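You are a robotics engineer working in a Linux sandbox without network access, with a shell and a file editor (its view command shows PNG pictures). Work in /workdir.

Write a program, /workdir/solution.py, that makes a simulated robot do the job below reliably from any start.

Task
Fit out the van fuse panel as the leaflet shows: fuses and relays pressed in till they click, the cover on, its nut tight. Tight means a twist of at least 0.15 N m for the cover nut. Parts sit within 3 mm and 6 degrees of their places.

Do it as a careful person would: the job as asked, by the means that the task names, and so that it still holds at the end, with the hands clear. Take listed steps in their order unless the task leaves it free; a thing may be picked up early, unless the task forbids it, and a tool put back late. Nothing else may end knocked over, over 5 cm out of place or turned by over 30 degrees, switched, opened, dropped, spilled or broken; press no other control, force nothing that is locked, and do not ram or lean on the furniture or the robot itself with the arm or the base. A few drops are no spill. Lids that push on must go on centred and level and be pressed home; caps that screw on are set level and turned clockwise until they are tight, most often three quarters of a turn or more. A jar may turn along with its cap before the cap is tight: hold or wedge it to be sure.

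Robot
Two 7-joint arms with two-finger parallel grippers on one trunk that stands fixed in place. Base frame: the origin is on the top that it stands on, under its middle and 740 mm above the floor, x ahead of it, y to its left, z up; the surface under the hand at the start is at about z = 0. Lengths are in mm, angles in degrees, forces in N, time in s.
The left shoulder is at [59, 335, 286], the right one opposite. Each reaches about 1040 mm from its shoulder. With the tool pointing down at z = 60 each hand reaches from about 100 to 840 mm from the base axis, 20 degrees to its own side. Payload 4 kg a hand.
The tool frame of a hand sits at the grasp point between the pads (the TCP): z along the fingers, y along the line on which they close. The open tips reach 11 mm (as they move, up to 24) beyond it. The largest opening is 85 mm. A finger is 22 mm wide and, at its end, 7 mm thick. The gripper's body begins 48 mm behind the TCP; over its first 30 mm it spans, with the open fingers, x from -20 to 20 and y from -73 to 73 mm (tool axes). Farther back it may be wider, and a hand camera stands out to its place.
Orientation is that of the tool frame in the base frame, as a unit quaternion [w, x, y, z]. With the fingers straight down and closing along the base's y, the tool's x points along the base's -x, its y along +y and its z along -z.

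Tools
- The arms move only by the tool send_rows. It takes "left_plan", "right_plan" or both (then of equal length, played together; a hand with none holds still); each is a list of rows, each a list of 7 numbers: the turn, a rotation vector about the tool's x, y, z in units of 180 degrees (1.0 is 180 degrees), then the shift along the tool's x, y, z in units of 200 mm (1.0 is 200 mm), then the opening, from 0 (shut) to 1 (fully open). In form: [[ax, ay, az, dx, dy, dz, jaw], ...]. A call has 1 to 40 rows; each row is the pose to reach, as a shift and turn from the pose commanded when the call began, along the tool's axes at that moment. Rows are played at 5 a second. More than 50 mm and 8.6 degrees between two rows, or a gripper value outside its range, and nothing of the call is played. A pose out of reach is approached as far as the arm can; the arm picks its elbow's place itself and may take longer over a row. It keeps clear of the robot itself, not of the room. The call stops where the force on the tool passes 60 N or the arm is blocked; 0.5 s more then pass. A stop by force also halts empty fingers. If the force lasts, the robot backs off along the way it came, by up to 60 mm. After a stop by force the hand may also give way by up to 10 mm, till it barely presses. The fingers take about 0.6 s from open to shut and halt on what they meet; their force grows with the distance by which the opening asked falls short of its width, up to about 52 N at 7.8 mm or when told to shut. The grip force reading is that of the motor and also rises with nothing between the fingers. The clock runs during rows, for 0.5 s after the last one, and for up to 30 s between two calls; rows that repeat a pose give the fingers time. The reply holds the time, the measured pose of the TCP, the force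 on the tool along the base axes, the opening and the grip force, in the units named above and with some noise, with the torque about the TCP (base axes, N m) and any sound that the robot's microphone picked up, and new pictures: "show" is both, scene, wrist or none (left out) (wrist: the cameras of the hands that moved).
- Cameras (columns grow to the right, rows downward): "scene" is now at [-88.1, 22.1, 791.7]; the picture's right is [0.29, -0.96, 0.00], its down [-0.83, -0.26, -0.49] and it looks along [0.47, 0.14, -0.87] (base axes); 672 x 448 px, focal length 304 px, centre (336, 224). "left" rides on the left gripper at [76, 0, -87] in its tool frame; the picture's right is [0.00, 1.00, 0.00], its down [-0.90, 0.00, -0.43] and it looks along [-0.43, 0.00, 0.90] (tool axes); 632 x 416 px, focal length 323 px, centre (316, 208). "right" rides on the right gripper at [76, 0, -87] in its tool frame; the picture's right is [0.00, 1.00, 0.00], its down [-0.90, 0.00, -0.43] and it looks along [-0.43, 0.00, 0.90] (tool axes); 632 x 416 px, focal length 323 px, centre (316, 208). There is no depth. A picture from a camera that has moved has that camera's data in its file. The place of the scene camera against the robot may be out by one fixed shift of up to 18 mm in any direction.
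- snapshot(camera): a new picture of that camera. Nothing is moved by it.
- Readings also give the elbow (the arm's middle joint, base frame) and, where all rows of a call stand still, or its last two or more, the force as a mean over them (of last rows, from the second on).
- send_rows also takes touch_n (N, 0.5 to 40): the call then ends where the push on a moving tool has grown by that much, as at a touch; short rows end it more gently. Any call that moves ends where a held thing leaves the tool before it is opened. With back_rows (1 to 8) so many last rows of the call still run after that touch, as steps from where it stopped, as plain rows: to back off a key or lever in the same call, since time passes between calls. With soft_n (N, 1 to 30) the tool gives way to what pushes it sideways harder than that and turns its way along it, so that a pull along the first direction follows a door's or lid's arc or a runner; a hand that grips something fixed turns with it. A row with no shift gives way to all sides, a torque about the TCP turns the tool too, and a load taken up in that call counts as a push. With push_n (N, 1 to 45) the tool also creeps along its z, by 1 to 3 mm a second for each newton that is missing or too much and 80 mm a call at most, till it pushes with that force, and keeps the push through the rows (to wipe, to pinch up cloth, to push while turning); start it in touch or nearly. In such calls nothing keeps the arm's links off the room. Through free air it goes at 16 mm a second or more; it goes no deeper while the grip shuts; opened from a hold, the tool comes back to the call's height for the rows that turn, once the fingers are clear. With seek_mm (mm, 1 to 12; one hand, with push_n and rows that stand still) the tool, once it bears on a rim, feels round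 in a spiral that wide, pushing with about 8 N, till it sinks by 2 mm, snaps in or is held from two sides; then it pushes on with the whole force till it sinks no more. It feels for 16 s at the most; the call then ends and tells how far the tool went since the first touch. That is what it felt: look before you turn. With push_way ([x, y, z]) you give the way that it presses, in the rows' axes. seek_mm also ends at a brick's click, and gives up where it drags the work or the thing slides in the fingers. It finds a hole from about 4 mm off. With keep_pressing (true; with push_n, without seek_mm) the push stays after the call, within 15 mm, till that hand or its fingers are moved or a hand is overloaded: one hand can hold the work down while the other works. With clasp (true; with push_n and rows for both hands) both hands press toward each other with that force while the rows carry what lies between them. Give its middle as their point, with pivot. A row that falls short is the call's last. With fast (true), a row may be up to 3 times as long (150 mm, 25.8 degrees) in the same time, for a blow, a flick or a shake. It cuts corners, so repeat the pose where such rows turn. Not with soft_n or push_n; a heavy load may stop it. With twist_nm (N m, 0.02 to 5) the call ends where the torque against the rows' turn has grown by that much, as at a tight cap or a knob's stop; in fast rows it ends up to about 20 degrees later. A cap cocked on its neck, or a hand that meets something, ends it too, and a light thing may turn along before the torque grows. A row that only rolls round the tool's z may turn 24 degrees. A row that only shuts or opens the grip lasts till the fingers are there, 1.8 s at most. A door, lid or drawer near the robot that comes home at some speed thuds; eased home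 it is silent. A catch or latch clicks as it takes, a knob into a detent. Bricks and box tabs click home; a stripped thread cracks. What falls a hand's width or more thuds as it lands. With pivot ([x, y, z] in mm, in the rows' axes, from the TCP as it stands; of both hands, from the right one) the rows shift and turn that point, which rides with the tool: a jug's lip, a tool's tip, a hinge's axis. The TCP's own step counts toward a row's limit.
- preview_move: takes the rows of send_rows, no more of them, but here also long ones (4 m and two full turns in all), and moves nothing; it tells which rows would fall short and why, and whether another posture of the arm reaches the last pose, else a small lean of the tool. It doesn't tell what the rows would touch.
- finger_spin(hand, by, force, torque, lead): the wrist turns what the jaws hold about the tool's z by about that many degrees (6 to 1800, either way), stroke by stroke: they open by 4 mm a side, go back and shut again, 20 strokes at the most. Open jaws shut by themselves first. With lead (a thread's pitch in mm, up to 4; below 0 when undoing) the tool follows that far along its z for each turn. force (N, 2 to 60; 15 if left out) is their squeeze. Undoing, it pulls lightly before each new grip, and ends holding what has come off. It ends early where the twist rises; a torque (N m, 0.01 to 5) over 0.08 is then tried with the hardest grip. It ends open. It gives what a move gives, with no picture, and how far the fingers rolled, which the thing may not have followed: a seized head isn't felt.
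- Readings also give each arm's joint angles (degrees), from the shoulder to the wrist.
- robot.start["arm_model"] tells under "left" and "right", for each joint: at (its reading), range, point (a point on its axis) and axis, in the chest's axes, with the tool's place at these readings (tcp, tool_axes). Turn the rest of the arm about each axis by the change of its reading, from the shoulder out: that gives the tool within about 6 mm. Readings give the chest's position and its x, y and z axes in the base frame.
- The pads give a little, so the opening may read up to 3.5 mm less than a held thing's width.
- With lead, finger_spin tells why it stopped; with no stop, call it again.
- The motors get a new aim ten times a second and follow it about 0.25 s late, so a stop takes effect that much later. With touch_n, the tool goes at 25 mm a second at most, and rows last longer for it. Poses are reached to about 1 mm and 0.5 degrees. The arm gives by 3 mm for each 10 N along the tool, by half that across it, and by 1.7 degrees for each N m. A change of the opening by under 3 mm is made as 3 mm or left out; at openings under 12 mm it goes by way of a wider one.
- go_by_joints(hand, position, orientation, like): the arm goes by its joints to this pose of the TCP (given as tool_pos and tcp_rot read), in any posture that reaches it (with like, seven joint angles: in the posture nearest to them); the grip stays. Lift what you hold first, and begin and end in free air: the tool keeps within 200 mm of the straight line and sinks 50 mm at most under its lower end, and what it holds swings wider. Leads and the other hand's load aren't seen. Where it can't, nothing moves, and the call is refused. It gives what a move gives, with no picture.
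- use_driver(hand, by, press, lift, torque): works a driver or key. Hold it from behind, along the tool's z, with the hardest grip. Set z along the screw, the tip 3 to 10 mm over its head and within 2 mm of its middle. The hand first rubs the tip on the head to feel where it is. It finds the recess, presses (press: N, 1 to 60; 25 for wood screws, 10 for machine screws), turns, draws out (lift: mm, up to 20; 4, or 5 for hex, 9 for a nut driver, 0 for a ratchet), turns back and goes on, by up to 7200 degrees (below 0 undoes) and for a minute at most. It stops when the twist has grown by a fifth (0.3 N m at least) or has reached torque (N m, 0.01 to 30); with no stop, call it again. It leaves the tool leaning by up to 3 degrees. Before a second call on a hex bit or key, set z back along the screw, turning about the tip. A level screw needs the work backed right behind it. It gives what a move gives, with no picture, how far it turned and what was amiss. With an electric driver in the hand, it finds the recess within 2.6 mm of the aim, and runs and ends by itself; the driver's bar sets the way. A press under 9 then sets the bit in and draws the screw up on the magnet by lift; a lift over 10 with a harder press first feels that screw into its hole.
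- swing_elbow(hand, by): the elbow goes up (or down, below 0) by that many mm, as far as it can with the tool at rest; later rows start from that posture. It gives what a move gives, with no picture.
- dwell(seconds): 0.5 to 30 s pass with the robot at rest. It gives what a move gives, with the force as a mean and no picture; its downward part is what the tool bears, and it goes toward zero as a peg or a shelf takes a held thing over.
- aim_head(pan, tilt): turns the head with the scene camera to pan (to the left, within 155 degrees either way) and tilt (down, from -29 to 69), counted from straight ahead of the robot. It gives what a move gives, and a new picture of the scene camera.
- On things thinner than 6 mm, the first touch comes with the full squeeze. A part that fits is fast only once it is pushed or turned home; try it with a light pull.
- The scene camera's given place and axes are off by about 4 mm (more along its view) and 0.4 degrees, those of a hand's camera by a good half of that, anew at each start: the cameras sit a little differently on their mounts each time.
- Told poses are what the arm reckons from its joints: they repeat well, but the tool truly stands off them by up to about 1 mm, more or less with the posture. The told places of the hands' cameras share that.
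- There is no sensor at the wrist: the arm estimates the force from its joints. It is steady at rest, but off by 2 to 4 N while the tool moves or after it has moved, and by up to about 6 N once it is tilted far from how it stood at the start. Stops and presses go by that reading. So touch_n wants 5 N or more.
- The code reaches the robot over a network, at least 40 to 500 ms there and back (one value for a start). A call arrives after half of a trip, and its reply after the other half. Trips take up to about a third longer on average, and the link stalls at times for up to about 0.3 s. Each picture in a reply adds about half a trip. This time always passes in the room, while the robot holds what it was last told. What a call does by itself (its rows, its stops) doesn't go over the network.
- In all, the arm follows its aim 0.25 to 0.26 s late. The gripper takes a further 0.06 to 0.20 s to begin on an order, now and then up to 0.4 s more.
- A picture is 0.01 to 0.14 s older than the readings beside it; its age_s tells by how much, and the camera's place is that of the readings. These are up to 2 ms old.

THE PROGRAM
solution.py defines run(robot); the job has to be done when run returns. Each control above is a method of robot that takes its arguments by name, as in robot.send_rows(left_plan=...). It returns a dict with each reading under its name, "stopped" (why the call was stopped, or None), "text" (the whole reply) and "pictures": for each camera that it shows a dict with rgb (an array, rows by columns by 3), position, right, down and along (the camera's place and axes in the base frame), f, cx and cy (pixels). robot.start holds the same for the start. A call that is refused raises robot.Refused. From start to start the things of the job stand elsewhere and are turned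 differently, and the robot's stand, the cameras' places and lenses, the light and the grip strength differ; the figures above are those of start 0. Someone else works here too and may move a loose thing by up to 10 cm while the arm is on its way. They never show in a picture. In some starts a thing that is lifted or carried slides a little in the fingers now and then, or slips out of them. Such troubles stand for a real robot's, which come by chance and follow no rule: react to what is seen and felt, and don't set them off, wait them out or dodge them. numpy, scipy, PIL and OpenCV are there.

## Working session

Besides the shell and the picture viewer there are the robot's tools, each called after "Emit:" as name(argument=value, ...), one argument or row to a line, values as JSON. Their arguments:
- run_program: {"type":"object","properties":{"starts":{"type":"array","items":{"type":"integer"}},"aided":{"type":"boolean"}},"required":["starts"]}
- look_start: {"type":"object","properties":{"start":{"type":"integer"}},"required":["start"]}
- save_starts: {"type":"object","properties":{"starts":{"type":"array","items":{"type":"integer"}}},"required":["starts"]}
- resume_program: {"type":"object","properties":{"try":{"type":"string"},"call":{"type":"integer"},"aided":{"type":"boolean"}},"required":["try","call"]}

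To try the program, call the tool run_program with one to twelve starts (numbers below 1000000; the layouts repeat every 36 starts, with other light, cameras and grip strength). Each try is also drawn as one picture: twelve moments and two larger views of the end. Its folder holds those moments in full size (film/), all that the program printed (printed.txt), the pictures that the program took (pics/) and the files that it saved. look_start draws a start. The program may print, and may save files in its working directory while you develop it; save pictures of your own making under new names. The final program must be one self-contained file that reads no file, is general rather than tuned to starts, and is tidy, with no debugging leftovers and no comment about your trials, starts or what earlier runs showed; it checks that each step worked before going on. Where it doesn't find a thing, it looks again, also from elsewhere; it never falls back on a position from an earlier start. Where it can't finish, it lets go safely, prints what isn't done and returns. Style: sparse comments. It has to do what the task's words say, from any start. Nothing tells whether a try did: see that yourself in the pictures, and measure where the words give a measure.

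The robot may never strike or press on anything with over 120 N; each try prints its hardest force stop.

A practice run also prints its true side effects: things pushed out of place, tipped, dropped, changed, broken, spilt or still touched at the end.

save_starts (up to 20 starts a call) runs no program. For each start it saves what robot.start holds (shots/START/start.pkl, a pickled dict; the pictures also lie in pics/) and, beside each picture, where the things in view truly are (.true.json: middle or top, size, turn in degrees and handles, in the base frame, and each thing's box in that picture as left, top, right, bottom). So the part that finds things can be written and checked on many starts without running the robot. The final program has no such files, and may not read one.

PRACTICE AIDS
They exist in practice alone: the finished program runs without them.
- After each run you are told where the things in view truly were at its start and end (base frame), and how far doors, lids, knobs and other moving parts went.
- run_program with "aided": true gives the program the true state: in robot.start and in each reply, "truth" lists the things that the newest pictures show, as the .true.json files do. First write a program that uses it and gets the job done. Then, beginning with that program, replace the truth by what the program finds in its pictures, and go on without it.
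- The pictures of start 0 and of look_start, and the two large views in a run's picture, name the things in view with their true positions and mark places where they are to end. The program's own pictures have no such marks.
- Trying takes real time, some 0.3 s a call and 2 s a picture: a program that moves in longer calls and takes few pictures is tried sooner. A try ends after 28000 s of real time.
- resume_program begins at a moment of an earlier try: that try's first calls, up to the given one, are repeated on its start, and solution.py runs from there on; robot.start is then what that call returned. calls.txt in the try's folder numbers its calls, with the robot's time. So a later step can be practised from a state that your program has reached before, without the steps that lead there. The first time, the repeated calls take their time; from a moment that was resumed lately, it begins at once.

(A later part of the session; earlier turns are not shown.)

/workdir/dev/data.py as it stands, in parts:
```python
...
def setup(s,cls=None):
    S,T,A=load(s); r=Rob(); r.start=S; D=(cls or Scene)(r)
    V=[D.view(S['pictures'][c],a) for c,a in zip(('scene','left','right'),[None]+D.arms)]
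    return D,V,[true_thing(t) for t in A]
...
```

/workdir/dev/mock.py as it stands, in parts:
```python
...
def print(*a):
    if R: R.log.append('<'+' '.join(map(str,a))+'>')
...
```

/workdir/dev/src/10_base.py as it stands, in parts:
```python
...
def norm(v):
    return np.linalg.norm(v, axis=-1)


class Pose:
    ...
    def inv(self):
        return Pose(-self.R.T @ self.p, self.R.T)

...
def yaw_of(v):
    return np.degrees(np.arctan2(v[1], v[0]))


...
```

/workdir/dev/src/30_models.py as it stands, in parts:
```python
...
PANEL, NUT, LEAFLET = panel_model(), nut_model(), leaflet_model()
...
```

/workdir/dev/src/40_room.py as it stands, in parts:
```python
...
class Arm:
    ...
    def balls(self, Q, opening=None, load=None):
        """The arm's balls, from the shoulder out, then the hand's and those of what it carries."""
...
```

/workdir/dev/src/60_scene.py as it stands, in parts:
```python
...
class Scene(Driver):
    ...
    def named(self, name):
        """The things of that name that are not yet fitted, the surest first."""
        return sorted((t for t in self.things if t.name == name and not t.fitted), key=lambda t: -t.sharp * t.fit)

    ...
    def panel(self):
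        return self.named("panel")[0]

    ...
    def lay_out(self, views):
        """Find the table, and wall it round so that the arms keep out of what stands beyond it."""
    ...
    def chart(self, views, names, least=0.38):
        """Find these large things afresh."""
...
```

```bash
cd /workdir/dev && cat mk.sh exp/common.py exp/d1.py; echo ------; cat mock.py; echo -----; cat p.py; echo ----; cat data.py dl.py; ls exp; ls /workdir
```

```text
#!/bin/bash
# mk.sh exp  -> solution.py = src + common + exp
cd /workdir; cat dev/src/[1-8]*.py dev/exp/common.py dev/exp/$1.py > solution.py

import pickle
np.set_printoptions(precision=2, suppress=True, linewidth=200)
def true_thing(t):
    n=t["name"]; c=np.array(t["centre"]); d=turn(Z,t["yaw"])@X
    if "holder" in n:
        m=FUSE_HOLDER if "fuse" in n else RELAY_HOLDER
        return Thing(n,m,flat(c[0],c[1],t["yaw"]),9,1)
    if n=="fuse cover": return Thing("cover",COVER,flat(c[0],c[1],t["yaw"],c[2]-18),9,1)
    if n=="cover nut": return Thing("nut",NUT,flat(c[0],c[1],0,c[2]),9,1)
    if n=="leaflet": return Thing(n,LEAFLET,flat(c[0],c[1],t["yaw"]),9,1)
    m=RELAY if "relay" in n else FUSE; n="relay" if "relay" in n else n
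    mid=m.boxes[1].half[2]
    if t["tilt"]<45: return Thing(n,m,flat(c[0],c[1],t["yaw"],c[2]+mid),9,1)
    p=c-d*mid; p[2]=m.body.half[0]
    return Thing(n,m,frame(p,-d,np.cross(-d,Z)),9,1)
def postures(D,arm,poses,opening=None,near=None,without=(),fingers=True,other=True):
    Q,_=arm.chain.postures(poses[:1])
    if not len(Q): return None
    room=D.room(without); o=D.other(arm); ob=o.balls(o.q)[0] if other else None
    good=posture_gap(arm,Q,room,ob,opening,fingers=fingers)>12
    cur=Q; slack=arm.chain.slack(Q)
    for p in poses[1:]:
        cur,ok=arm.chain.settle(cur,p.p,p.R); good&=ok&(posture_gap(arm,cur,room,ob,opening,fingers=False)>8); slack=np.minimum(slack,arm.chain.slack(cur))
    if not good.any(): return None
    cost=np.abs(Q-(arm.q if near is None else near)).max(1)+3*np.maximum(0,20-slack)+0.1*np.abs(Q-arm.q).sum(1)
    cost[~good]=1e9
    return Q[cost.argmin()],cost.min()
def rep(D,arm,tag,r=None):
    print(tag,arm.name,'pos',arm.pose.p,'off',arm.aim.inv(arm.pose.p),'F',arm.force,'w',arm.width, (r or {}).get(arm.name+'_finger_force'),'t',(r or {}).get('clock'),(r or {}).get('stopped'))
    if r: 
        extra=[l for l in r['text'].split('\n') if not any(l.startswith(k) for k in('left_','right_','clock','chest','head pan','picture'))]
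        if extra: print('   ',' | '.join(extra)[:600])
def tr(D,arm,n):
    r=D.call('snapshot',camera=arm.name)
    for t in r.get('truth',[]):
        if n in t['name'] and 'holder' not in t['name']: print('   ',t['name'],t['centre'],t['yaw'],t['tilt'],arm.pose.p)
def best(D,arm,options,opening=None):
    res=[(postures(D,arm,ps,opening),ps) for ps in options]
    res=[(q[1],k,q[0],ps) for k,(q,ps) in enumerate(res) if q]
    return min(res)[1:]

import time as _time
_Fitter=Fitter
def _yawerr(a,b,sym): return (yaw_of(a)-yaw_of(b)+sym/2)%sym-sym/2
class Fitter(_Fitter):
    clock=0; ncall=0; truth=[]
    def call(self,control,**a):
        try: r=super().call(control,**a)
        except Failed as e:
            self.say('REFUSED',e,{k:np.round(v,1) for k,v in a.items() if k in('like','position')},[x.q for x in self.arms]); raise
        self.clock=r.get('clock',self.clock); self.ncall+=1
        if r.get('truth') is not None and r.get('pictures'): self.truth=r['truth']
        extra=[l for l in r.get('text','').split('\n') if 'joints allow' not in l and not any(l.startswith(k) for k in('left_','right_','clock','chest','head pan','picture')) and l.strip()]
        if r.get('stopped') or (extra and control!='snapshot') or 'push_n' in a:
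            h=a.get('hand') or ('left' if 'left_plan' in a else 'right'); arm=self.arms[HANDS.index(h)]
            self.say('   .',control,h,{k:v for k,v in a.items() if k.endswith(('_n','_mm'))},'p',arm.pose.p,'F',arm.force,'w',arm.width,'|',' | '.join(extra).replace('the force on the tool changed by as much as was asked; the commanded pose now lies on the row\'s line, as far along as the tool got','touch')[:300])
        return r
    def say(self,*a): print(f'[{self.ncall} {self.clock:.0f}s]',*a)
    def err(self,t):
        T=[true_thing(x) for x in self.truth if x['name']!='brown fuse']
        T=[x for x in T if x.name==t.name]
        if not T: return 'no truth'
        x=min(T,key=lambda x:norm(x.pose.p-t.pose.p))
        ax=2 if t.model in(FUSE,RELAY) and abs(x.pose.R[2,2])<0.7 else 0
        return f'd {t.pose.p-x.pose.p} yaw {_yawerr(t.pose.R[:,ax],x.pose.R[:,ax],360 if ax==2 else 180):.1f}'
    def listing(self):
        for t in self.things:
            if not t.fitted: self.say('      ',t.name,t.pose.p,f'up {t.pose.R[2].round(1)} sharp {t.sharp:.2f} fit {t.fit:.2f}',self.err(t))
    def survey(self):
        self.truth=self.robot.start.get('truth',[])
        t=_time.process_time(); super().survey(); self.truth=self.robot.start.get('truth',[])
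        self.say('survey cpu',_time.process_time()-t,'panel',self.panel.pose.p,yaw_of(self.panel.pose.R[:,0]))
        for l in [self.head]+[a.lens for a in self.arms]: self.say('   fix',l.fix.p,np.degrees(l.fix.rotvec))
        self.listing()
    def fit(self,name,slot):
        self.say('=== FIT',name,slot); super().fit(name,slot)
    def grasp(self,plan,thing):
        self.say('grasp',thing.name,plan.arm.name,f'cost {plan.cost:.0f} tilt {np.degrees(np.arccos(-plan.end.R[2,2].clip(-1,1))):.0f} open {plan.index:.0f} sharp {thing.sharp:.2f} fit {thing.fit:.2f} up {thing.pose.R[2].round(1)}',thing.pose.p,self.err(thing))
        super().grasp(plan,thing); self.say('   width',plan.arm.width)
    def gauge(self,view,doubt):
        a=view.arm; g=a.grip; view.mask(fingers=False)
        sc=view.trace(a.held.model.outline,view.tool*g,grid(*[np.linspace(-0.8,0.8,5)]*2)@view.tool.R.T[::2]).max()
        super().gauge(view,doubt); h=a.grip
        self.say('gauge',a.name,f'score {sc:.2f}',*(('SLID',h.p-g.p,np.degrees(Pose(R=h.R@g.R.T).rotvec)) if h is not g else ()),'w',a.width,'| vs truth',self.err(a.held))
    def study(self,name,point):
        self.say('STUDY',name,point); super().study(name,point)
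        for t in self.named(name): self.say('      ',t.name,t.pose.p,f'up {t.pose.R[2].round(2)} sharp {t.sharp:.2f} fit {t.fit:.2f} studied {t.studied}',self.err(t))
    def press(self,arm,thing): self.say('PRESS'); return super().press(arm,thing)
    def scan(self): self.say('SCAN'); super().scan(); self.listing()
    def panel_in(self,view):
        p=super().panel_in(view); d=self.panel.pose.inv*p
        self.say('panel_in',d.p,np.degrees(d.rotvec[2]).round(2)); return p
    def hand_over(self,giver,grips,doubt):
        self.say('hand_over',giver.name); super().hand_over(giver,grips,doubt); self.say('   width',self.other(giver).width)
    def insert(self,stroke,seek):
        self.say('insert',stroke.arm.name); super().insert(stroke,seek); self.say('   done')
    def put_down(self,arm): self.say('PUT_DOWN',arm.name); super().put_down(arm)
    def lose(self,arm): self.say('LOSE',arm.name); super().lose(arm); self.listing()
    def park(self,arm,avoid): self.say('park',arm.name); super().park(arm,avoid)
    def look_at(self,point,*a,**k): self.say('look_at',np.array(point)); return super().look_at(point,*a,**k)
    def tighten(self,nut): self.say('tighten'); super().tighten(nut)
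    records=[]
    def view(self,picture,arm=None):
        v=super().view(picture,arm)
        pic=dict(picture); pic['rgb']=cv2.imencode('.png',np.ascontiguousarray(picture['rgb']))[1]
        P=lambda p:None if p is None else (p.p,p.R)
        import sys; f=sys._getframe(1); stack=[]
        while f and len(stack)<4: stack.append(f.f_code.co_name); f=f.f_back
        self.records.append(dict(n=self.ncall,pic=pic,arm=arm and arm.name,stack=stack,truth=self.truth,slot=getattr(self,'slot',None),
            shift=self.head.shift.copy(),fixes=[P(l.fix) for l in [self.head]+[a.lens for a in self.arms]],
            arms=[dict(q=a.q,pose=P(a.pose),width=a.width,grip=P(a.grip),held=a.held and self.things.index(a.held)) for a in self.arms],
            things=[dict(name=t.name,pose=P(t.pose),sharp=t.sharp,fit=t.fit,fitted=t.fitted,studied=t.studied) for t in self.things],table=self.table))
        return v
_run=run
def run(robot):
    try: _run(robot)
    finally: pickle.dump(Fitter.records,open('records.pkl','wb'))
------
from data import *
import time,traceback
class MockRobot:
    class Refused(Exception): pass
    def __init__(self,s):
        self.start,_,A=load(s); self.truth=[true_thing(t) for t in A if t['name']!='brown fuse']
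        self.ch={h:Chain(self.start,h) for h in HANDS}
        self.q={h:np.array(self.start[h+'_joint angles'],float) for h in HANDS}
        self.pose={h:self.ch[h].tool(self.q[h]) for h in HANDS}
        self.w={h:85.2 for h in HANDS}; self.t=0; self.n=0; self.pics=0; self.F=None; self.log=[]; self.worst=99; self.spins=0
    def reply(self,text='',stopped=None):
        r={'text':text,'stopped':stopped,'clock':self.t}; self.n+=1
        for h in HANDS:
            x,y,z,w=Rotation.from_matrix(self.pose[h].R).as_quat()
            r.update({h+'_tool_pos':self.pose[h].p,h+'_tcp_rot':[w,x,y,z],h+'_joint angles':self.q[h].copy(),h+'_width':self.w[h],h+'_wrist_force':[0,0,0]})
        return r
    def send_rows(self,left_plan=None,right_plan=None,**o):
        h='left' if left_plan else 'right'; rows=left_plan or right_plan; P=self.pose[h]
        assert len(rows)<=40,len(rows)
        for r in rows:
            T=P*Pose(np.array(r[3:6])*200,Rotation.from_rotvec(np.array(r[:3])*np.pi).as_matrix())
            Q,ok=self.ch[h].settle([self.q[h]],T.p,T.R)
            if not ok[0]:
                if self.ch[h].slack(Q)[0]<-3 or self.ch[h].tool(Q[0]).apart(T)[0]>2: self.log.append(f'SHORT {h} slack {self.ch[h].slack(Q)[0]:.0f}'); break
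            self.q[h]=Q[0]; self.pose[h]=T
        self.t+=len(rows)*0.2+0.5
        jaw=rows[-1][6]*85.2; arm=self.F.arms[HANDS.index(h)]
        near=[t for t in self.F.things if t.model in FITS and norm(t.pose(t.model.body.middle)-self.pose[h]((0,0,20)))<(60 if t.model is COVER else 24) and not (t.fitted and t.model is not NUT)]
        self.w[h]=jaw
        if arm.held: self.w[h]=max(jaw,span(arm.held.model,arm.grip))
        elif near: 
            t=min(near,key=lambda t:norm(t.pose.p-self.pose[h]((0,0,20)))); self.w[h]=max(jaw,span(t.model,self.pose[h].inv*t.pose))
        return self.reply('heard: snap' if 'push_n' in o else '')
    def go_by_joints(self,hand,position,orientation,like):
        w,*v=orientation; T=Pose(position,Rotation.from_quat([*v,w]).as_matrix())
        self.t+=1+np.abs(like-self.q[hand]).max()/50
        self.q[hand]=np.array(like); self.pose[hand]=T
        return self.reply()
    def finger_spin(self,hand,**k):
        self.spins+=1; self.w[hand]=36; return self.reply(stopped='twist' if self.spins>2 else None)
class Mock(Fitter):
    def look(self,arm=None):
        self.robot.pics+=1
        class V: pass
        v=V(); v.arm=arm; return v
    def notice(self,view):
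        for t in self.things: t.sure=True
    def gauge(self,view,doubt): pass
    def panel_in(self,view): return self.panel.pose
    def survey(self):
        V=[self.view(self.robot.start['pictures'][c],a) for c,a in zip(('scene','left','right'),[None]+self.arms)]
        self.lay_out(V); self.chart(V,LARGE); self.seen[:]=1
        T=self.robot.truth; names={t.name for t in T}
        P=self.panel; yaw=round(yaw_of(P.pose.R[:,0])/45)*45; P.pose=flat(*P.pose.p[:2],yaw)
        for t in T:
            if t.name in('fuse holder','relay holder'): P.pose=t.pose*Pose(R=np.eye(3)) ; P.pose=flat(*t.pose.p[:2],yaw)*Pose((350 if 'fuse' in t.name else -260,35,0))
        self.things=[P]+T
        if 'leaflet' not in names: self.chart(V,['leaflet'])
        for n,x in (('fuse holder',-350),('relay holder',260)):
            if n not in names: self.things.append(Thing(n,LARGE[n][0],P.pose*Pose((x,-35,0)),9,1))
        for arm in self.arms: self.move(arm,arm.aim.shifted(120*Z))
        for arm in self.arms: self.look_at(self.panel.pose((0, 0, BLOCK_TOP)), 270, self.panel.pose(PANEL.corners), (), [arm])
    def find(self,name,near):
        if not self.named(name): raise Stuck('hidden')
    def grasp(self,plan,thing):
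        self.robot.log.append(f'{plan.arm.name[0].upper()}{plan.cost:.0f}/t{np.degrees(np.arccos(-plan.end.R[2,2].clip(-1,1))):.0f}/w{plan.index-span(thing.model,plan.end.inv*thing.pose):.0f}'); super().grasp(plan,thing)
    def put_down(self,arm): self.robot.log.append('PUT'); super().put_down(arm)
    def park(self,arm,avoid): self.robot.log.append('p'); super().park(arm,avoid)
    def plan_meeting(self,g,grips):
        s=super().plan_meeting(g,grips); self.robot.log.append(f'm{(s.end*g.grip).p[2]:.0f}'); return s
    def plan_turning(self,nut):
        s=super().plan_turning(nut); self.robot.log.append(f'sweep{s.index}'); return s
    def feel(self,arm,point):
        return super().feel(arm,point)
    def insert(self,stroke,seek): self.robot.log.append(f'i{stroke.arm.name[0].upper()}{stroke.cost:.0f}'); super().insert(stroke,seek)
def print(*a):
    if R: R.log.append('<'+' '.join(map(str,a))+'>')
import builtins,data,dl
dl.print=print
R=None
if __name__=='__main__':
  for s in eval(sys.argv[1]):
    R=MockRobot(s); F=Mock(R); R.F=F; t0=time.time()
    try:
        F.survey()
        for step in STEPS:
            R.log.append('| '+step[0][:3])
            try: F.fit(*step)
            except Stuck as e:
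                R.log.append(f'STUCK({e})')
                for a in F.arms:
                    if a.held: F.things.remove(a.held); a.held=None
        F.secure(); F.retire()
    except Exception as e: R.log.append('EXC '+traceback.format_exc()[-700:])
    builtins.print(s,f'cpu {time.time()-t0:.0f}s sim {R.t:.0f}s calls {R.n} pics {R.pics}',' '.join(R.log)[:1500],flush=True)
-----
import sys,re,glob
f=glob.glob(f'/workdir/runs/{sys.argv[1]}*/printed.txt')[0]
last=None; out=[]
for l in open(f):
    l=l.rstrip(); m=re.search(r'\| hardest press of base, trunk or arm so far: (\d+) N',l)
    new=m and m.group(1)!=last
    if m: last=m.group(1)
    l=re.sub(r'\| hardest press of base, trunk or arm so far: \d+ N ?','',l); l=re.sub(r'\| stops so far: \d+(, the hardest at \d+ N)? ?','',l)
    l=l.replace(' (the readings are from after the stop); the commanded pose is now the measured one','')
    if new: l+=f' <<<PRESS {last}'
    if '   . ' in l and not new and '|' not in l and 'push_n' not in l: continue
    if len(sys.argv)>2 and re.search(sys.argv[2],l): continue
    print(l[:210])
----
from dl import *
exec(open('/workdir/dev/exp/common.py').read())
def load(s):
    st=pickle.load(open(f'/workdir/shots/{s}/start.pkl','rb'))
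    T={c:json.load(open(f'/workdir/shots/{s}/pics/000_{c}.true.json'))['things'] for c in ('scene','left','right')}
    allt={}
    for c in T:
        for t in T[c]: allt[(t['name'],tuple(t['centre']))]=t
    return st,T,list(allt.values())
def panel_guess(things):
    h=[t for t in things if t['name']=='fuse holder']; r=[t for t in things if t['name']=='relay holder']
    return h,r
class Rob:
    class Refused(Exception): pass
def setup(s,cls=None):
    S,T,A=load(s); r=Rob(); r.start=S; D=(cls or Scene)(r)
    V=[D.view(S['pictures'][c],a) for c,a in zip(('scene','left','right'),[None]+D.arms)]
    return D,V,[true_thing(t) for t in A]
def yawerr(a,b,sym): return (yaw_of(a)-yaw_of(b)+sym/2)%sym-sym/2
def boxes(im,v,things,col,s=1):
    for t in things:
        bs=t.model.boxes
        if t.model is LEAFLET: segs=[(np.array((x,y,0.)),np.array((x,38,265.))) for x in(-210,210) for y in(-96,96)]+[(np.array((-210,y,z)),np.array((210,y,z))) for y,z in((96,0.),(-96,0.),(38,265.))]
        else: segs=[e[:2] for b in (bs if t.model in(FUSE,RELAY) else [t.model.body]) for e in b.edges()]
        for a,b in segs:
            P=t.pose(np.array([a,b]))
            if v.pose.inv(P)[:,2].min()<20: continue
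            uv=((v.project(P)+.5)*s-.5)*16
            cv2.line(im,*[tuple(int(c) for c in np.clip(u,-99999,99999)) for u in uv],col,1,cv2.LINE_AA,4)
    return im
def pic(v,s=1): return cv2.resize(np.clip(v.colour[:,:,::-1]*110,0,255).astype('u1'),None,fx=s,fy=s,interpolation=cv2.INTER_CUBIC)
MODELS={**{k:v[0] for k,v in SMALL.items()},**{k:v[0] for k,v in LARGE.items()}}
class Replay:
    def __init__(self,run,cls=None):
        d=glob.glob(f'/workdir/runs/{run}*')[0]; self.s=int(d.split('start')[-1]); self.rec=pickle.load(open(d+'/records.pkl','rb'))
        r=Rob(); r.start=load(self.s%36)[0]; self.D=(cls or Fitter)(r)
    def at(self,i,fixes=None):
        r=self.rec[i]; D=self.D; D.things=[]
        for t in r['things']:
            x=Thing(t['name'],MODELS[t['name']],Pose(*t['pose']),t['sharp'],t['fit']); x.fitted=t['fitted']; x.studied=t.get('studied',False); D.things.append(x)
        for l,f in zip([D.head]+[a.lens for a in D.arms],fixes or r['fixes']): l.fix=Pose(*f)
        D.head.shift=r.get('shift',np.zeros(3))
        for a,s in zip(D.arms,r['arms']):
            a.q,a.pose,a.width=s['q'],Pose(*s['pose']),s['width']; a.aim=a.pose; a.held=None if s['held'] is None else D.things[s['held']]; a.grip=s['grip'] and Pose(*s['grip'])
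        if r['table'] is not None and D.cells is None and i>5:
            D.table=r['table']; D.cells=CELLS[D.inset(CELLS)>0]; D.seen=np.zeros(len(D.cells))
        D.slot=r['slot']; pic=dict(r['pic']); pic['rgb']=cv2.imdecode(pic['rgb'],1)
        v=D.view(pic,r['arm'] and D.arms[HANDS.index(r['arm'])]); v.truth=r['truth']; v.n=r['n']; v.raw=Pose(pic['position'],v.told.R); return v
import glob,json,pickle,sys,os
sys.path.insert(0,'/workdir/dev')
from mont import montage
from rect import loadcam,rect
for _f in sorted(glob.glob('/workdir/dev/src/*.py')): exec(compile(open(_f).read(),_f,'exec'))
np.set_printoptions(precision=2,suppress=True,linewidth=200)
def draw(view,items,s=2,gain=1.5,crop=None,col=(0,0,255)):
    im=cv2.resize(np.clip(view.rgb[:,:,::-1]*gain,0,255).astype('u1'),None,fx=s,fy=s,interpolation=cv2.INTER_CUBIC)
    al=[]
    for shape,pose in items:
        seen,_=shape.visible(pose.inv(view.pose.p)); P=pose(shape.points[seen]);
        uv=(view.project(P)+.5)*s-.5; al.append(uv)
        for u,v in uv:
            if 0<=u<im.shape[1]-1 and 0<=v<im.shape[0]-1: im[int(round(v)),int(round(u))]=col; im[int(round(v))+0,int(round(u))+(s>2)]=col
    if crop:
        c=np.vstack(al).mean(0).astype(int) if len(np.vstack(al)) else (0,0)
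        im=cv2.getRectSubPix(im,(crop,crop),(float(c[0]),float(c[1])))
    return im
common.py
d1.py
d1_nomain.py
d2.py
e1.py
e2.py
e3.py
e4.py
e5.py
e6.py
e7.py
e8.py
spin.py
dev
pics
runs
shots
solution.py
start0
view
```

```bash
cd /workdir/dev && cp -r src src_v2 && cat c20.py && cat c14.py && cat exp/e8.py | head -70
```

```text
from data import *
R=Replay(sys.argv[1]); v=R.at(12); D=R.D
print(D.table.round().tolist(), cv2.minAreaRect(D.table))
from data import *
R=Replay(sys.argv[1])
ims=[];lab=[]
for i in eval('np.r_['+sys.argv[2]+']'):
    if i>=len(R.rec): break
    v=R.at(i); im=np.clip(v.rgb[:,:,::-1]*1.3,0,255).astype('u1').copy()
    if len(sys.argv)>4: boxes(im,v,R.D.things,(255,0,255))
    ims.append(im); lab.append(f"{i} n{v.n} {R.rec[i]['stack'][1]}")
cv2.imwrite('/workdir/view/a.png',montage(ims,int(sys.argv[3]),lab))

def run(robot):
    D=Fitter(robot); L,R=D.arms
    def lean(r): return ''.join(l for l in r['text'].split('\n') if 'leant' in l)
    log=[]
    D.things=[true_thing(t) for t in robot.start['truth'] if t['name']!='brown fuse']
    for arm,ys in ((R,np.arange(-660,-99,70)),(L,np.arange(320,-41,-70))):
        o=D.other(arm)
        D.park(o,np.array([(450,ys.mean(),400,350)]))
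        Rt=DOWN
        st=D.strokes(arm,[(p,p) for p in [Pose((330,ys[0],300),Rt)]],85)
        st.sort(key=lambda s:abs(s.q_start[2])+200*(s.q_start[1]<0)+abs(s.q_start[4]))
        D.travel(st[0])
        for y in ys:
            D.move(arm,Pose((330,y,300),Rt),jaw=0,step=12)
            for x in np.arange(345,720,15):
                r=D.move(arm,Pose((x,y,300),Rt),hold=0,step=8,touch_n=15)
                hit=bool(lean(r) or r['stopped']); log.append((arm.name,arm.q,hit,arm.force))
                if hit or arm.pose.apart(Pose((x,y,300),Rt))[0]>6:
                    print(arm.name,'y',y,arm.pose.p,arm.force,r[arm.name+'_torque'],(r['stopped'] or '')[22:60],lean(r),'' if hit else 'SHORT'); break
            D.move(arm,Pose((330,y,300),Rt),step=15)
    pickle.dump(log,open('log.pkl','wb'))
```

```bash
cd /workdir/runs && ls | tail -12; for d in 02[2-5]*; do echo == $d; grep -E "leant|block|stopp" $d/printed.txt | cut -c1-260 | head -8; done
```

```text
016_start3
017_start3
018_start3
019_start3
020_start3
021_start1
021_start22
022_start22
023_start22
024_start22
025_start1
025_start22
== 022_start22
7 [  41.7   40.2   63.   100.1  -25.9   92.9 -147.5] [ 352.6 -288.   201. ] [2.3 0.9 0. ] [-0.19, 0.39, 0.1] None ['the right wrist leant on something, up to 22 N']
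8 [  47.9   42.1   65.2  105.6  -26.8   91.3 -148.5] [ 318.5 -266.5  183.9] [-0.1  1.4 -0.4] [-0.23, 0.12, 0.16] None ['the right wrist leant on something, up to 19 N']
== 023_start22
[14 33s]    . go_by_joints right {} p [ 368.3 -295.4  207.8] F [ 0.7 -0.1  0.1] w 85.1 | the right wrist leant on something, up to 28 N | stops so far: 1 | stopped (right hand): the arm was blocked; the commanded pose is now the measured one
[15 35s]    . go_by_joints right {} p [ 264.4 -251.6  124.8] F [ 2.   1.3 -0.3] w 85.1 | the right wrist leant on something, up to 12 N | stops so far: 1
== 024_start22
[  25.4   30.4   49.3   65.7  -25.5  104.1 -141.4] [ 508.2 -303.3  357.4] [260.1, -242.9, 646.0] stopped (right hand): the force on the tool passed its limit at 71 N (the readings are from after the stop); the commanded pose is now the measured one 
[  35.5   31.6   49.3   71.4  -20.4  100.1 -142.8] [ 484.8 -259.7  321.7] [247.0, -206.3, 642.1] stopped (right hand): the force on the tool passed its limit at 90 N (the readings are from after the stop); the commanded pose is now the measured one 
[  34.9   32.    50.8   76.4  -20.2   97.7 -144.5] [ 470.8 -280.6  299.8] [251.0, -207.0, 639.8] stopped (right hand): the force on the tool passed its limit at 60 N (the readings are from after the stop); the commanded pose is now the measured one 
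[  38.9   39.8   61.4   97.2  -25.5   93.9 -147.2] [ 368.2 -295.3  208.4] [278.1, -165.0, 605.9] None the right wrist leant on something, up to 13 N
[  40.7   40.2   62.9   99.2  -25.9   93.4 -147. ] [ 357.5 -291.2  203.5] [274.9, -157.2, 603.0] None the right wrist leant on something, up to 22 N
[  42.    39.    63.4  102.3  -25.    91.6 -146.6] [ 341.7 -292.8  200.9] [265.8, -156.0, 609.1] stopped (right hand): the arm was blocked; the commanded pose is now the measured one the right wrist leant on something, up to 24 N
[  42.6   40.8   62.5  100.5  -25.8   93.4 -147.1] [ 345.8 -280.1  198.9] [271.1, -147.9, 601.1] stopped (right hand): the arm was blocked (hand on something outside); the commanded pose is now the measured one the right wrist leant on something, up to 63 N
[  42.6   40.6   62.4  100.5  -25.7   93.8 -146.8] [ 344.  -279.   200.1] [271.1, -147.9, 601.1] stopped (right hand): the arm was blocked (hand on something outside); the commanded pose is now the measured one the right wrist leant on something, up to 58 N
== 025_start1
== 025_start22
```

```bash
cd /workdir/dev && export OMP_NUM_THREADS=1 OPENBLAS_NUM_THREADS=1 && cat > c23.py <<'E'
from data import *
for s in eval(sys.argv[1]):
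    D,V,T=setup(s); D.lay_out(V); D.chart(V,['panel','leaflet'])
    if not D.named('panel'): print(s,'NO PANEL'); continue
    P=D.panel.pose; c=P.inv(np.c_[D.table,np.zeros(len(D.table))])
    h=[t for t in T if t.name=='fuse holder']
    out=[]
    for a in D.arms:
        b=a.balls(a.q)[0]; l=P.inv(b[:,:3]); feet=np.array([x.foot[0].p[:2] for x in D.arms])
        reach=norm(b[:,None,:2]-feet).min(-1)
        lee=515-l[:,1]-b[:,3]-np.clip(np.minimum(1.3*reach-50,b[:,2]),25,175); k=lee.argmin()
        out.append(f'{a.name[0]} {lee[k]:.0f} ball {k} at {l[k].round()}' if lee[k]<20 else '')
    print(s,f'fit {D.panel.fit:.2f} yaw {yaw_of(P.R[:,0]):.0f}','leaflet' if D.named('leaflet') else '-------',c.min(0)[:2].round(),c.max(0)[:2].round(),*out,flush=True)
E
(python3 c23.py 'range(18)' > /tmp/a.txt &) ; python3 c23.py 'range(18,36)' > /tmp/b.txt; sleep 5; cat /tmp/a.txt /tmp/b.txt
```

```text
0 fit 0.83 yaw -134 leaflet [-643. -330.] [673. 514.]  
1 fit 0.80 yaw -91 leaflet [-634. -301.] [653. 529.]  r -11 ball 19 at [117. 318. 405.]
2 fit 0.78 yaw -135 leaflet [-641. -339.] [671. 496.]  
3 fit 0.88 yaw -90 leaflet [-625. -325.] [657. 518.]  
4 fit 0.92 yaw -134 leaflet [-648. -321.] [675. 519.]  
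5 fit 0.89 yaw -179 leaflet [-647. -354.] [516. 510.]  r -61 ball 8 at [ 88. 360. 677.]
6 fit 0.82 yaw -90 leaflet [-624. -311.] [640. 514.]  
7 fit 0.87 yaw -175 leaflet [-661. -376.] [501. 556.]  r -21 ball 8 at [ 98. 298. 665.]
8 fit 0.90 yaw -90 leaflet [-637. -318.] [665. 523.] l -1 ball 19 at [-158.  308.  468.] 
9 fit 0.90 yaw -135 leaflet [-635. -331.] [676. 510.]  
10 fit 0.89 yaw -90 leaflet [-633. -322.] [650. 522.]  
11 fit 0.85 yaw -90 leaflet [-647. -312.] [654. 513.]  
12 fit 0.93 yaw -134 leaflet [-642. -319.] [676. 516.]  
13 fit 0.91 yaw -134 leaflet [-643. -322.] [674. 523.]  
14 fit 0.81 yaw -133 leaflet [-641. -314.] [674. 517.]  
15 fit 0.85 yaw -134 leaflet [-645. -331.] [674. 506.]  
16 fit 0.89 yaw -90 leaflet [-633. -308.] [669. 521.] l -9 ball 19 at [-134.  316.  473.] r -40 ball 19 at [338. 347. 452.]
17 fit 0.84 yaw -90 leaflet [-623. -314.] [637. 507.]  
18 fit 0.50 yaw -89 leaflet [-643. -331.] [626. 502.]  
19 fit 0.83 yaw -90 leaflet [-629. -314.] [651. 508.]  
20 fit 0.88 yaw -90 leaflet [-629. -312.] [656. 514.]  
21 fit 0.87 yaw -133 leaflet [-644. -325.] [682. 525.]  
22 fit 0.84 yaw -89 leaflet [-658. -331.] [653. 518.] l -105 ball 19 at [-199.  412.  386.] r -39 ball 19 at [308. 346. 414.]
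23 fit 0.78 yaw -90 leaflet [-649. -327.] [635. 499.]  
24 fit 0.89 yaw -134 leaflet [-634. -316.] [677. 529.]  r -25 ball 8 at [438. 313. 673.]
25 fit 0.92 yaw -134 leaflet [-643. -323.] [674. 515.]  
26 fit 0.81 yaw -90 leaflet [-640. -317.] [649. 505.] l 16 ball 19 at [-206.  291.  483.] 
27 fit 0.87 yaw -134 leaflet [-643. -336.] [677. 516.]  
28 fit 0.85 yaw -89 leaflet [-643. -322.] [649. 513.] l -3 ball 19 at [-243.  310.  484.] 
29 fit 0.88 yaw -90 leaflet [-647. -311.] [634. 510.]  
30 fit 0.84 yaw -90 leaflet [-635. -309.] [665. 512.] l -24 ball 19 at [-208.  331.  402.] 
31 fit 0.87 yaw -89 leaflet [-660. -323.] [648. 523.] l -45 ball 19 at [-171.  352.  397.] 
32 fit 0.89 yaw 180 leaflet [-633. -343.] [507. 501.]  r -580 ball 29 at [-168.  894.  315.]
33 fit 0.94 yaw -134 leaflet [-639. -321.] [678. 525.]  
34 fit 0.85 yaw -89 leaflet [-666. -335.] [649. 526.] l 7 ball 19 at [-299.  300.  465.] 
35 fit 0.86 yaw -89 leaflet [-632. -321.] [645. 510.] l -96 ball 19 at [-200.  403.  405.] 
```

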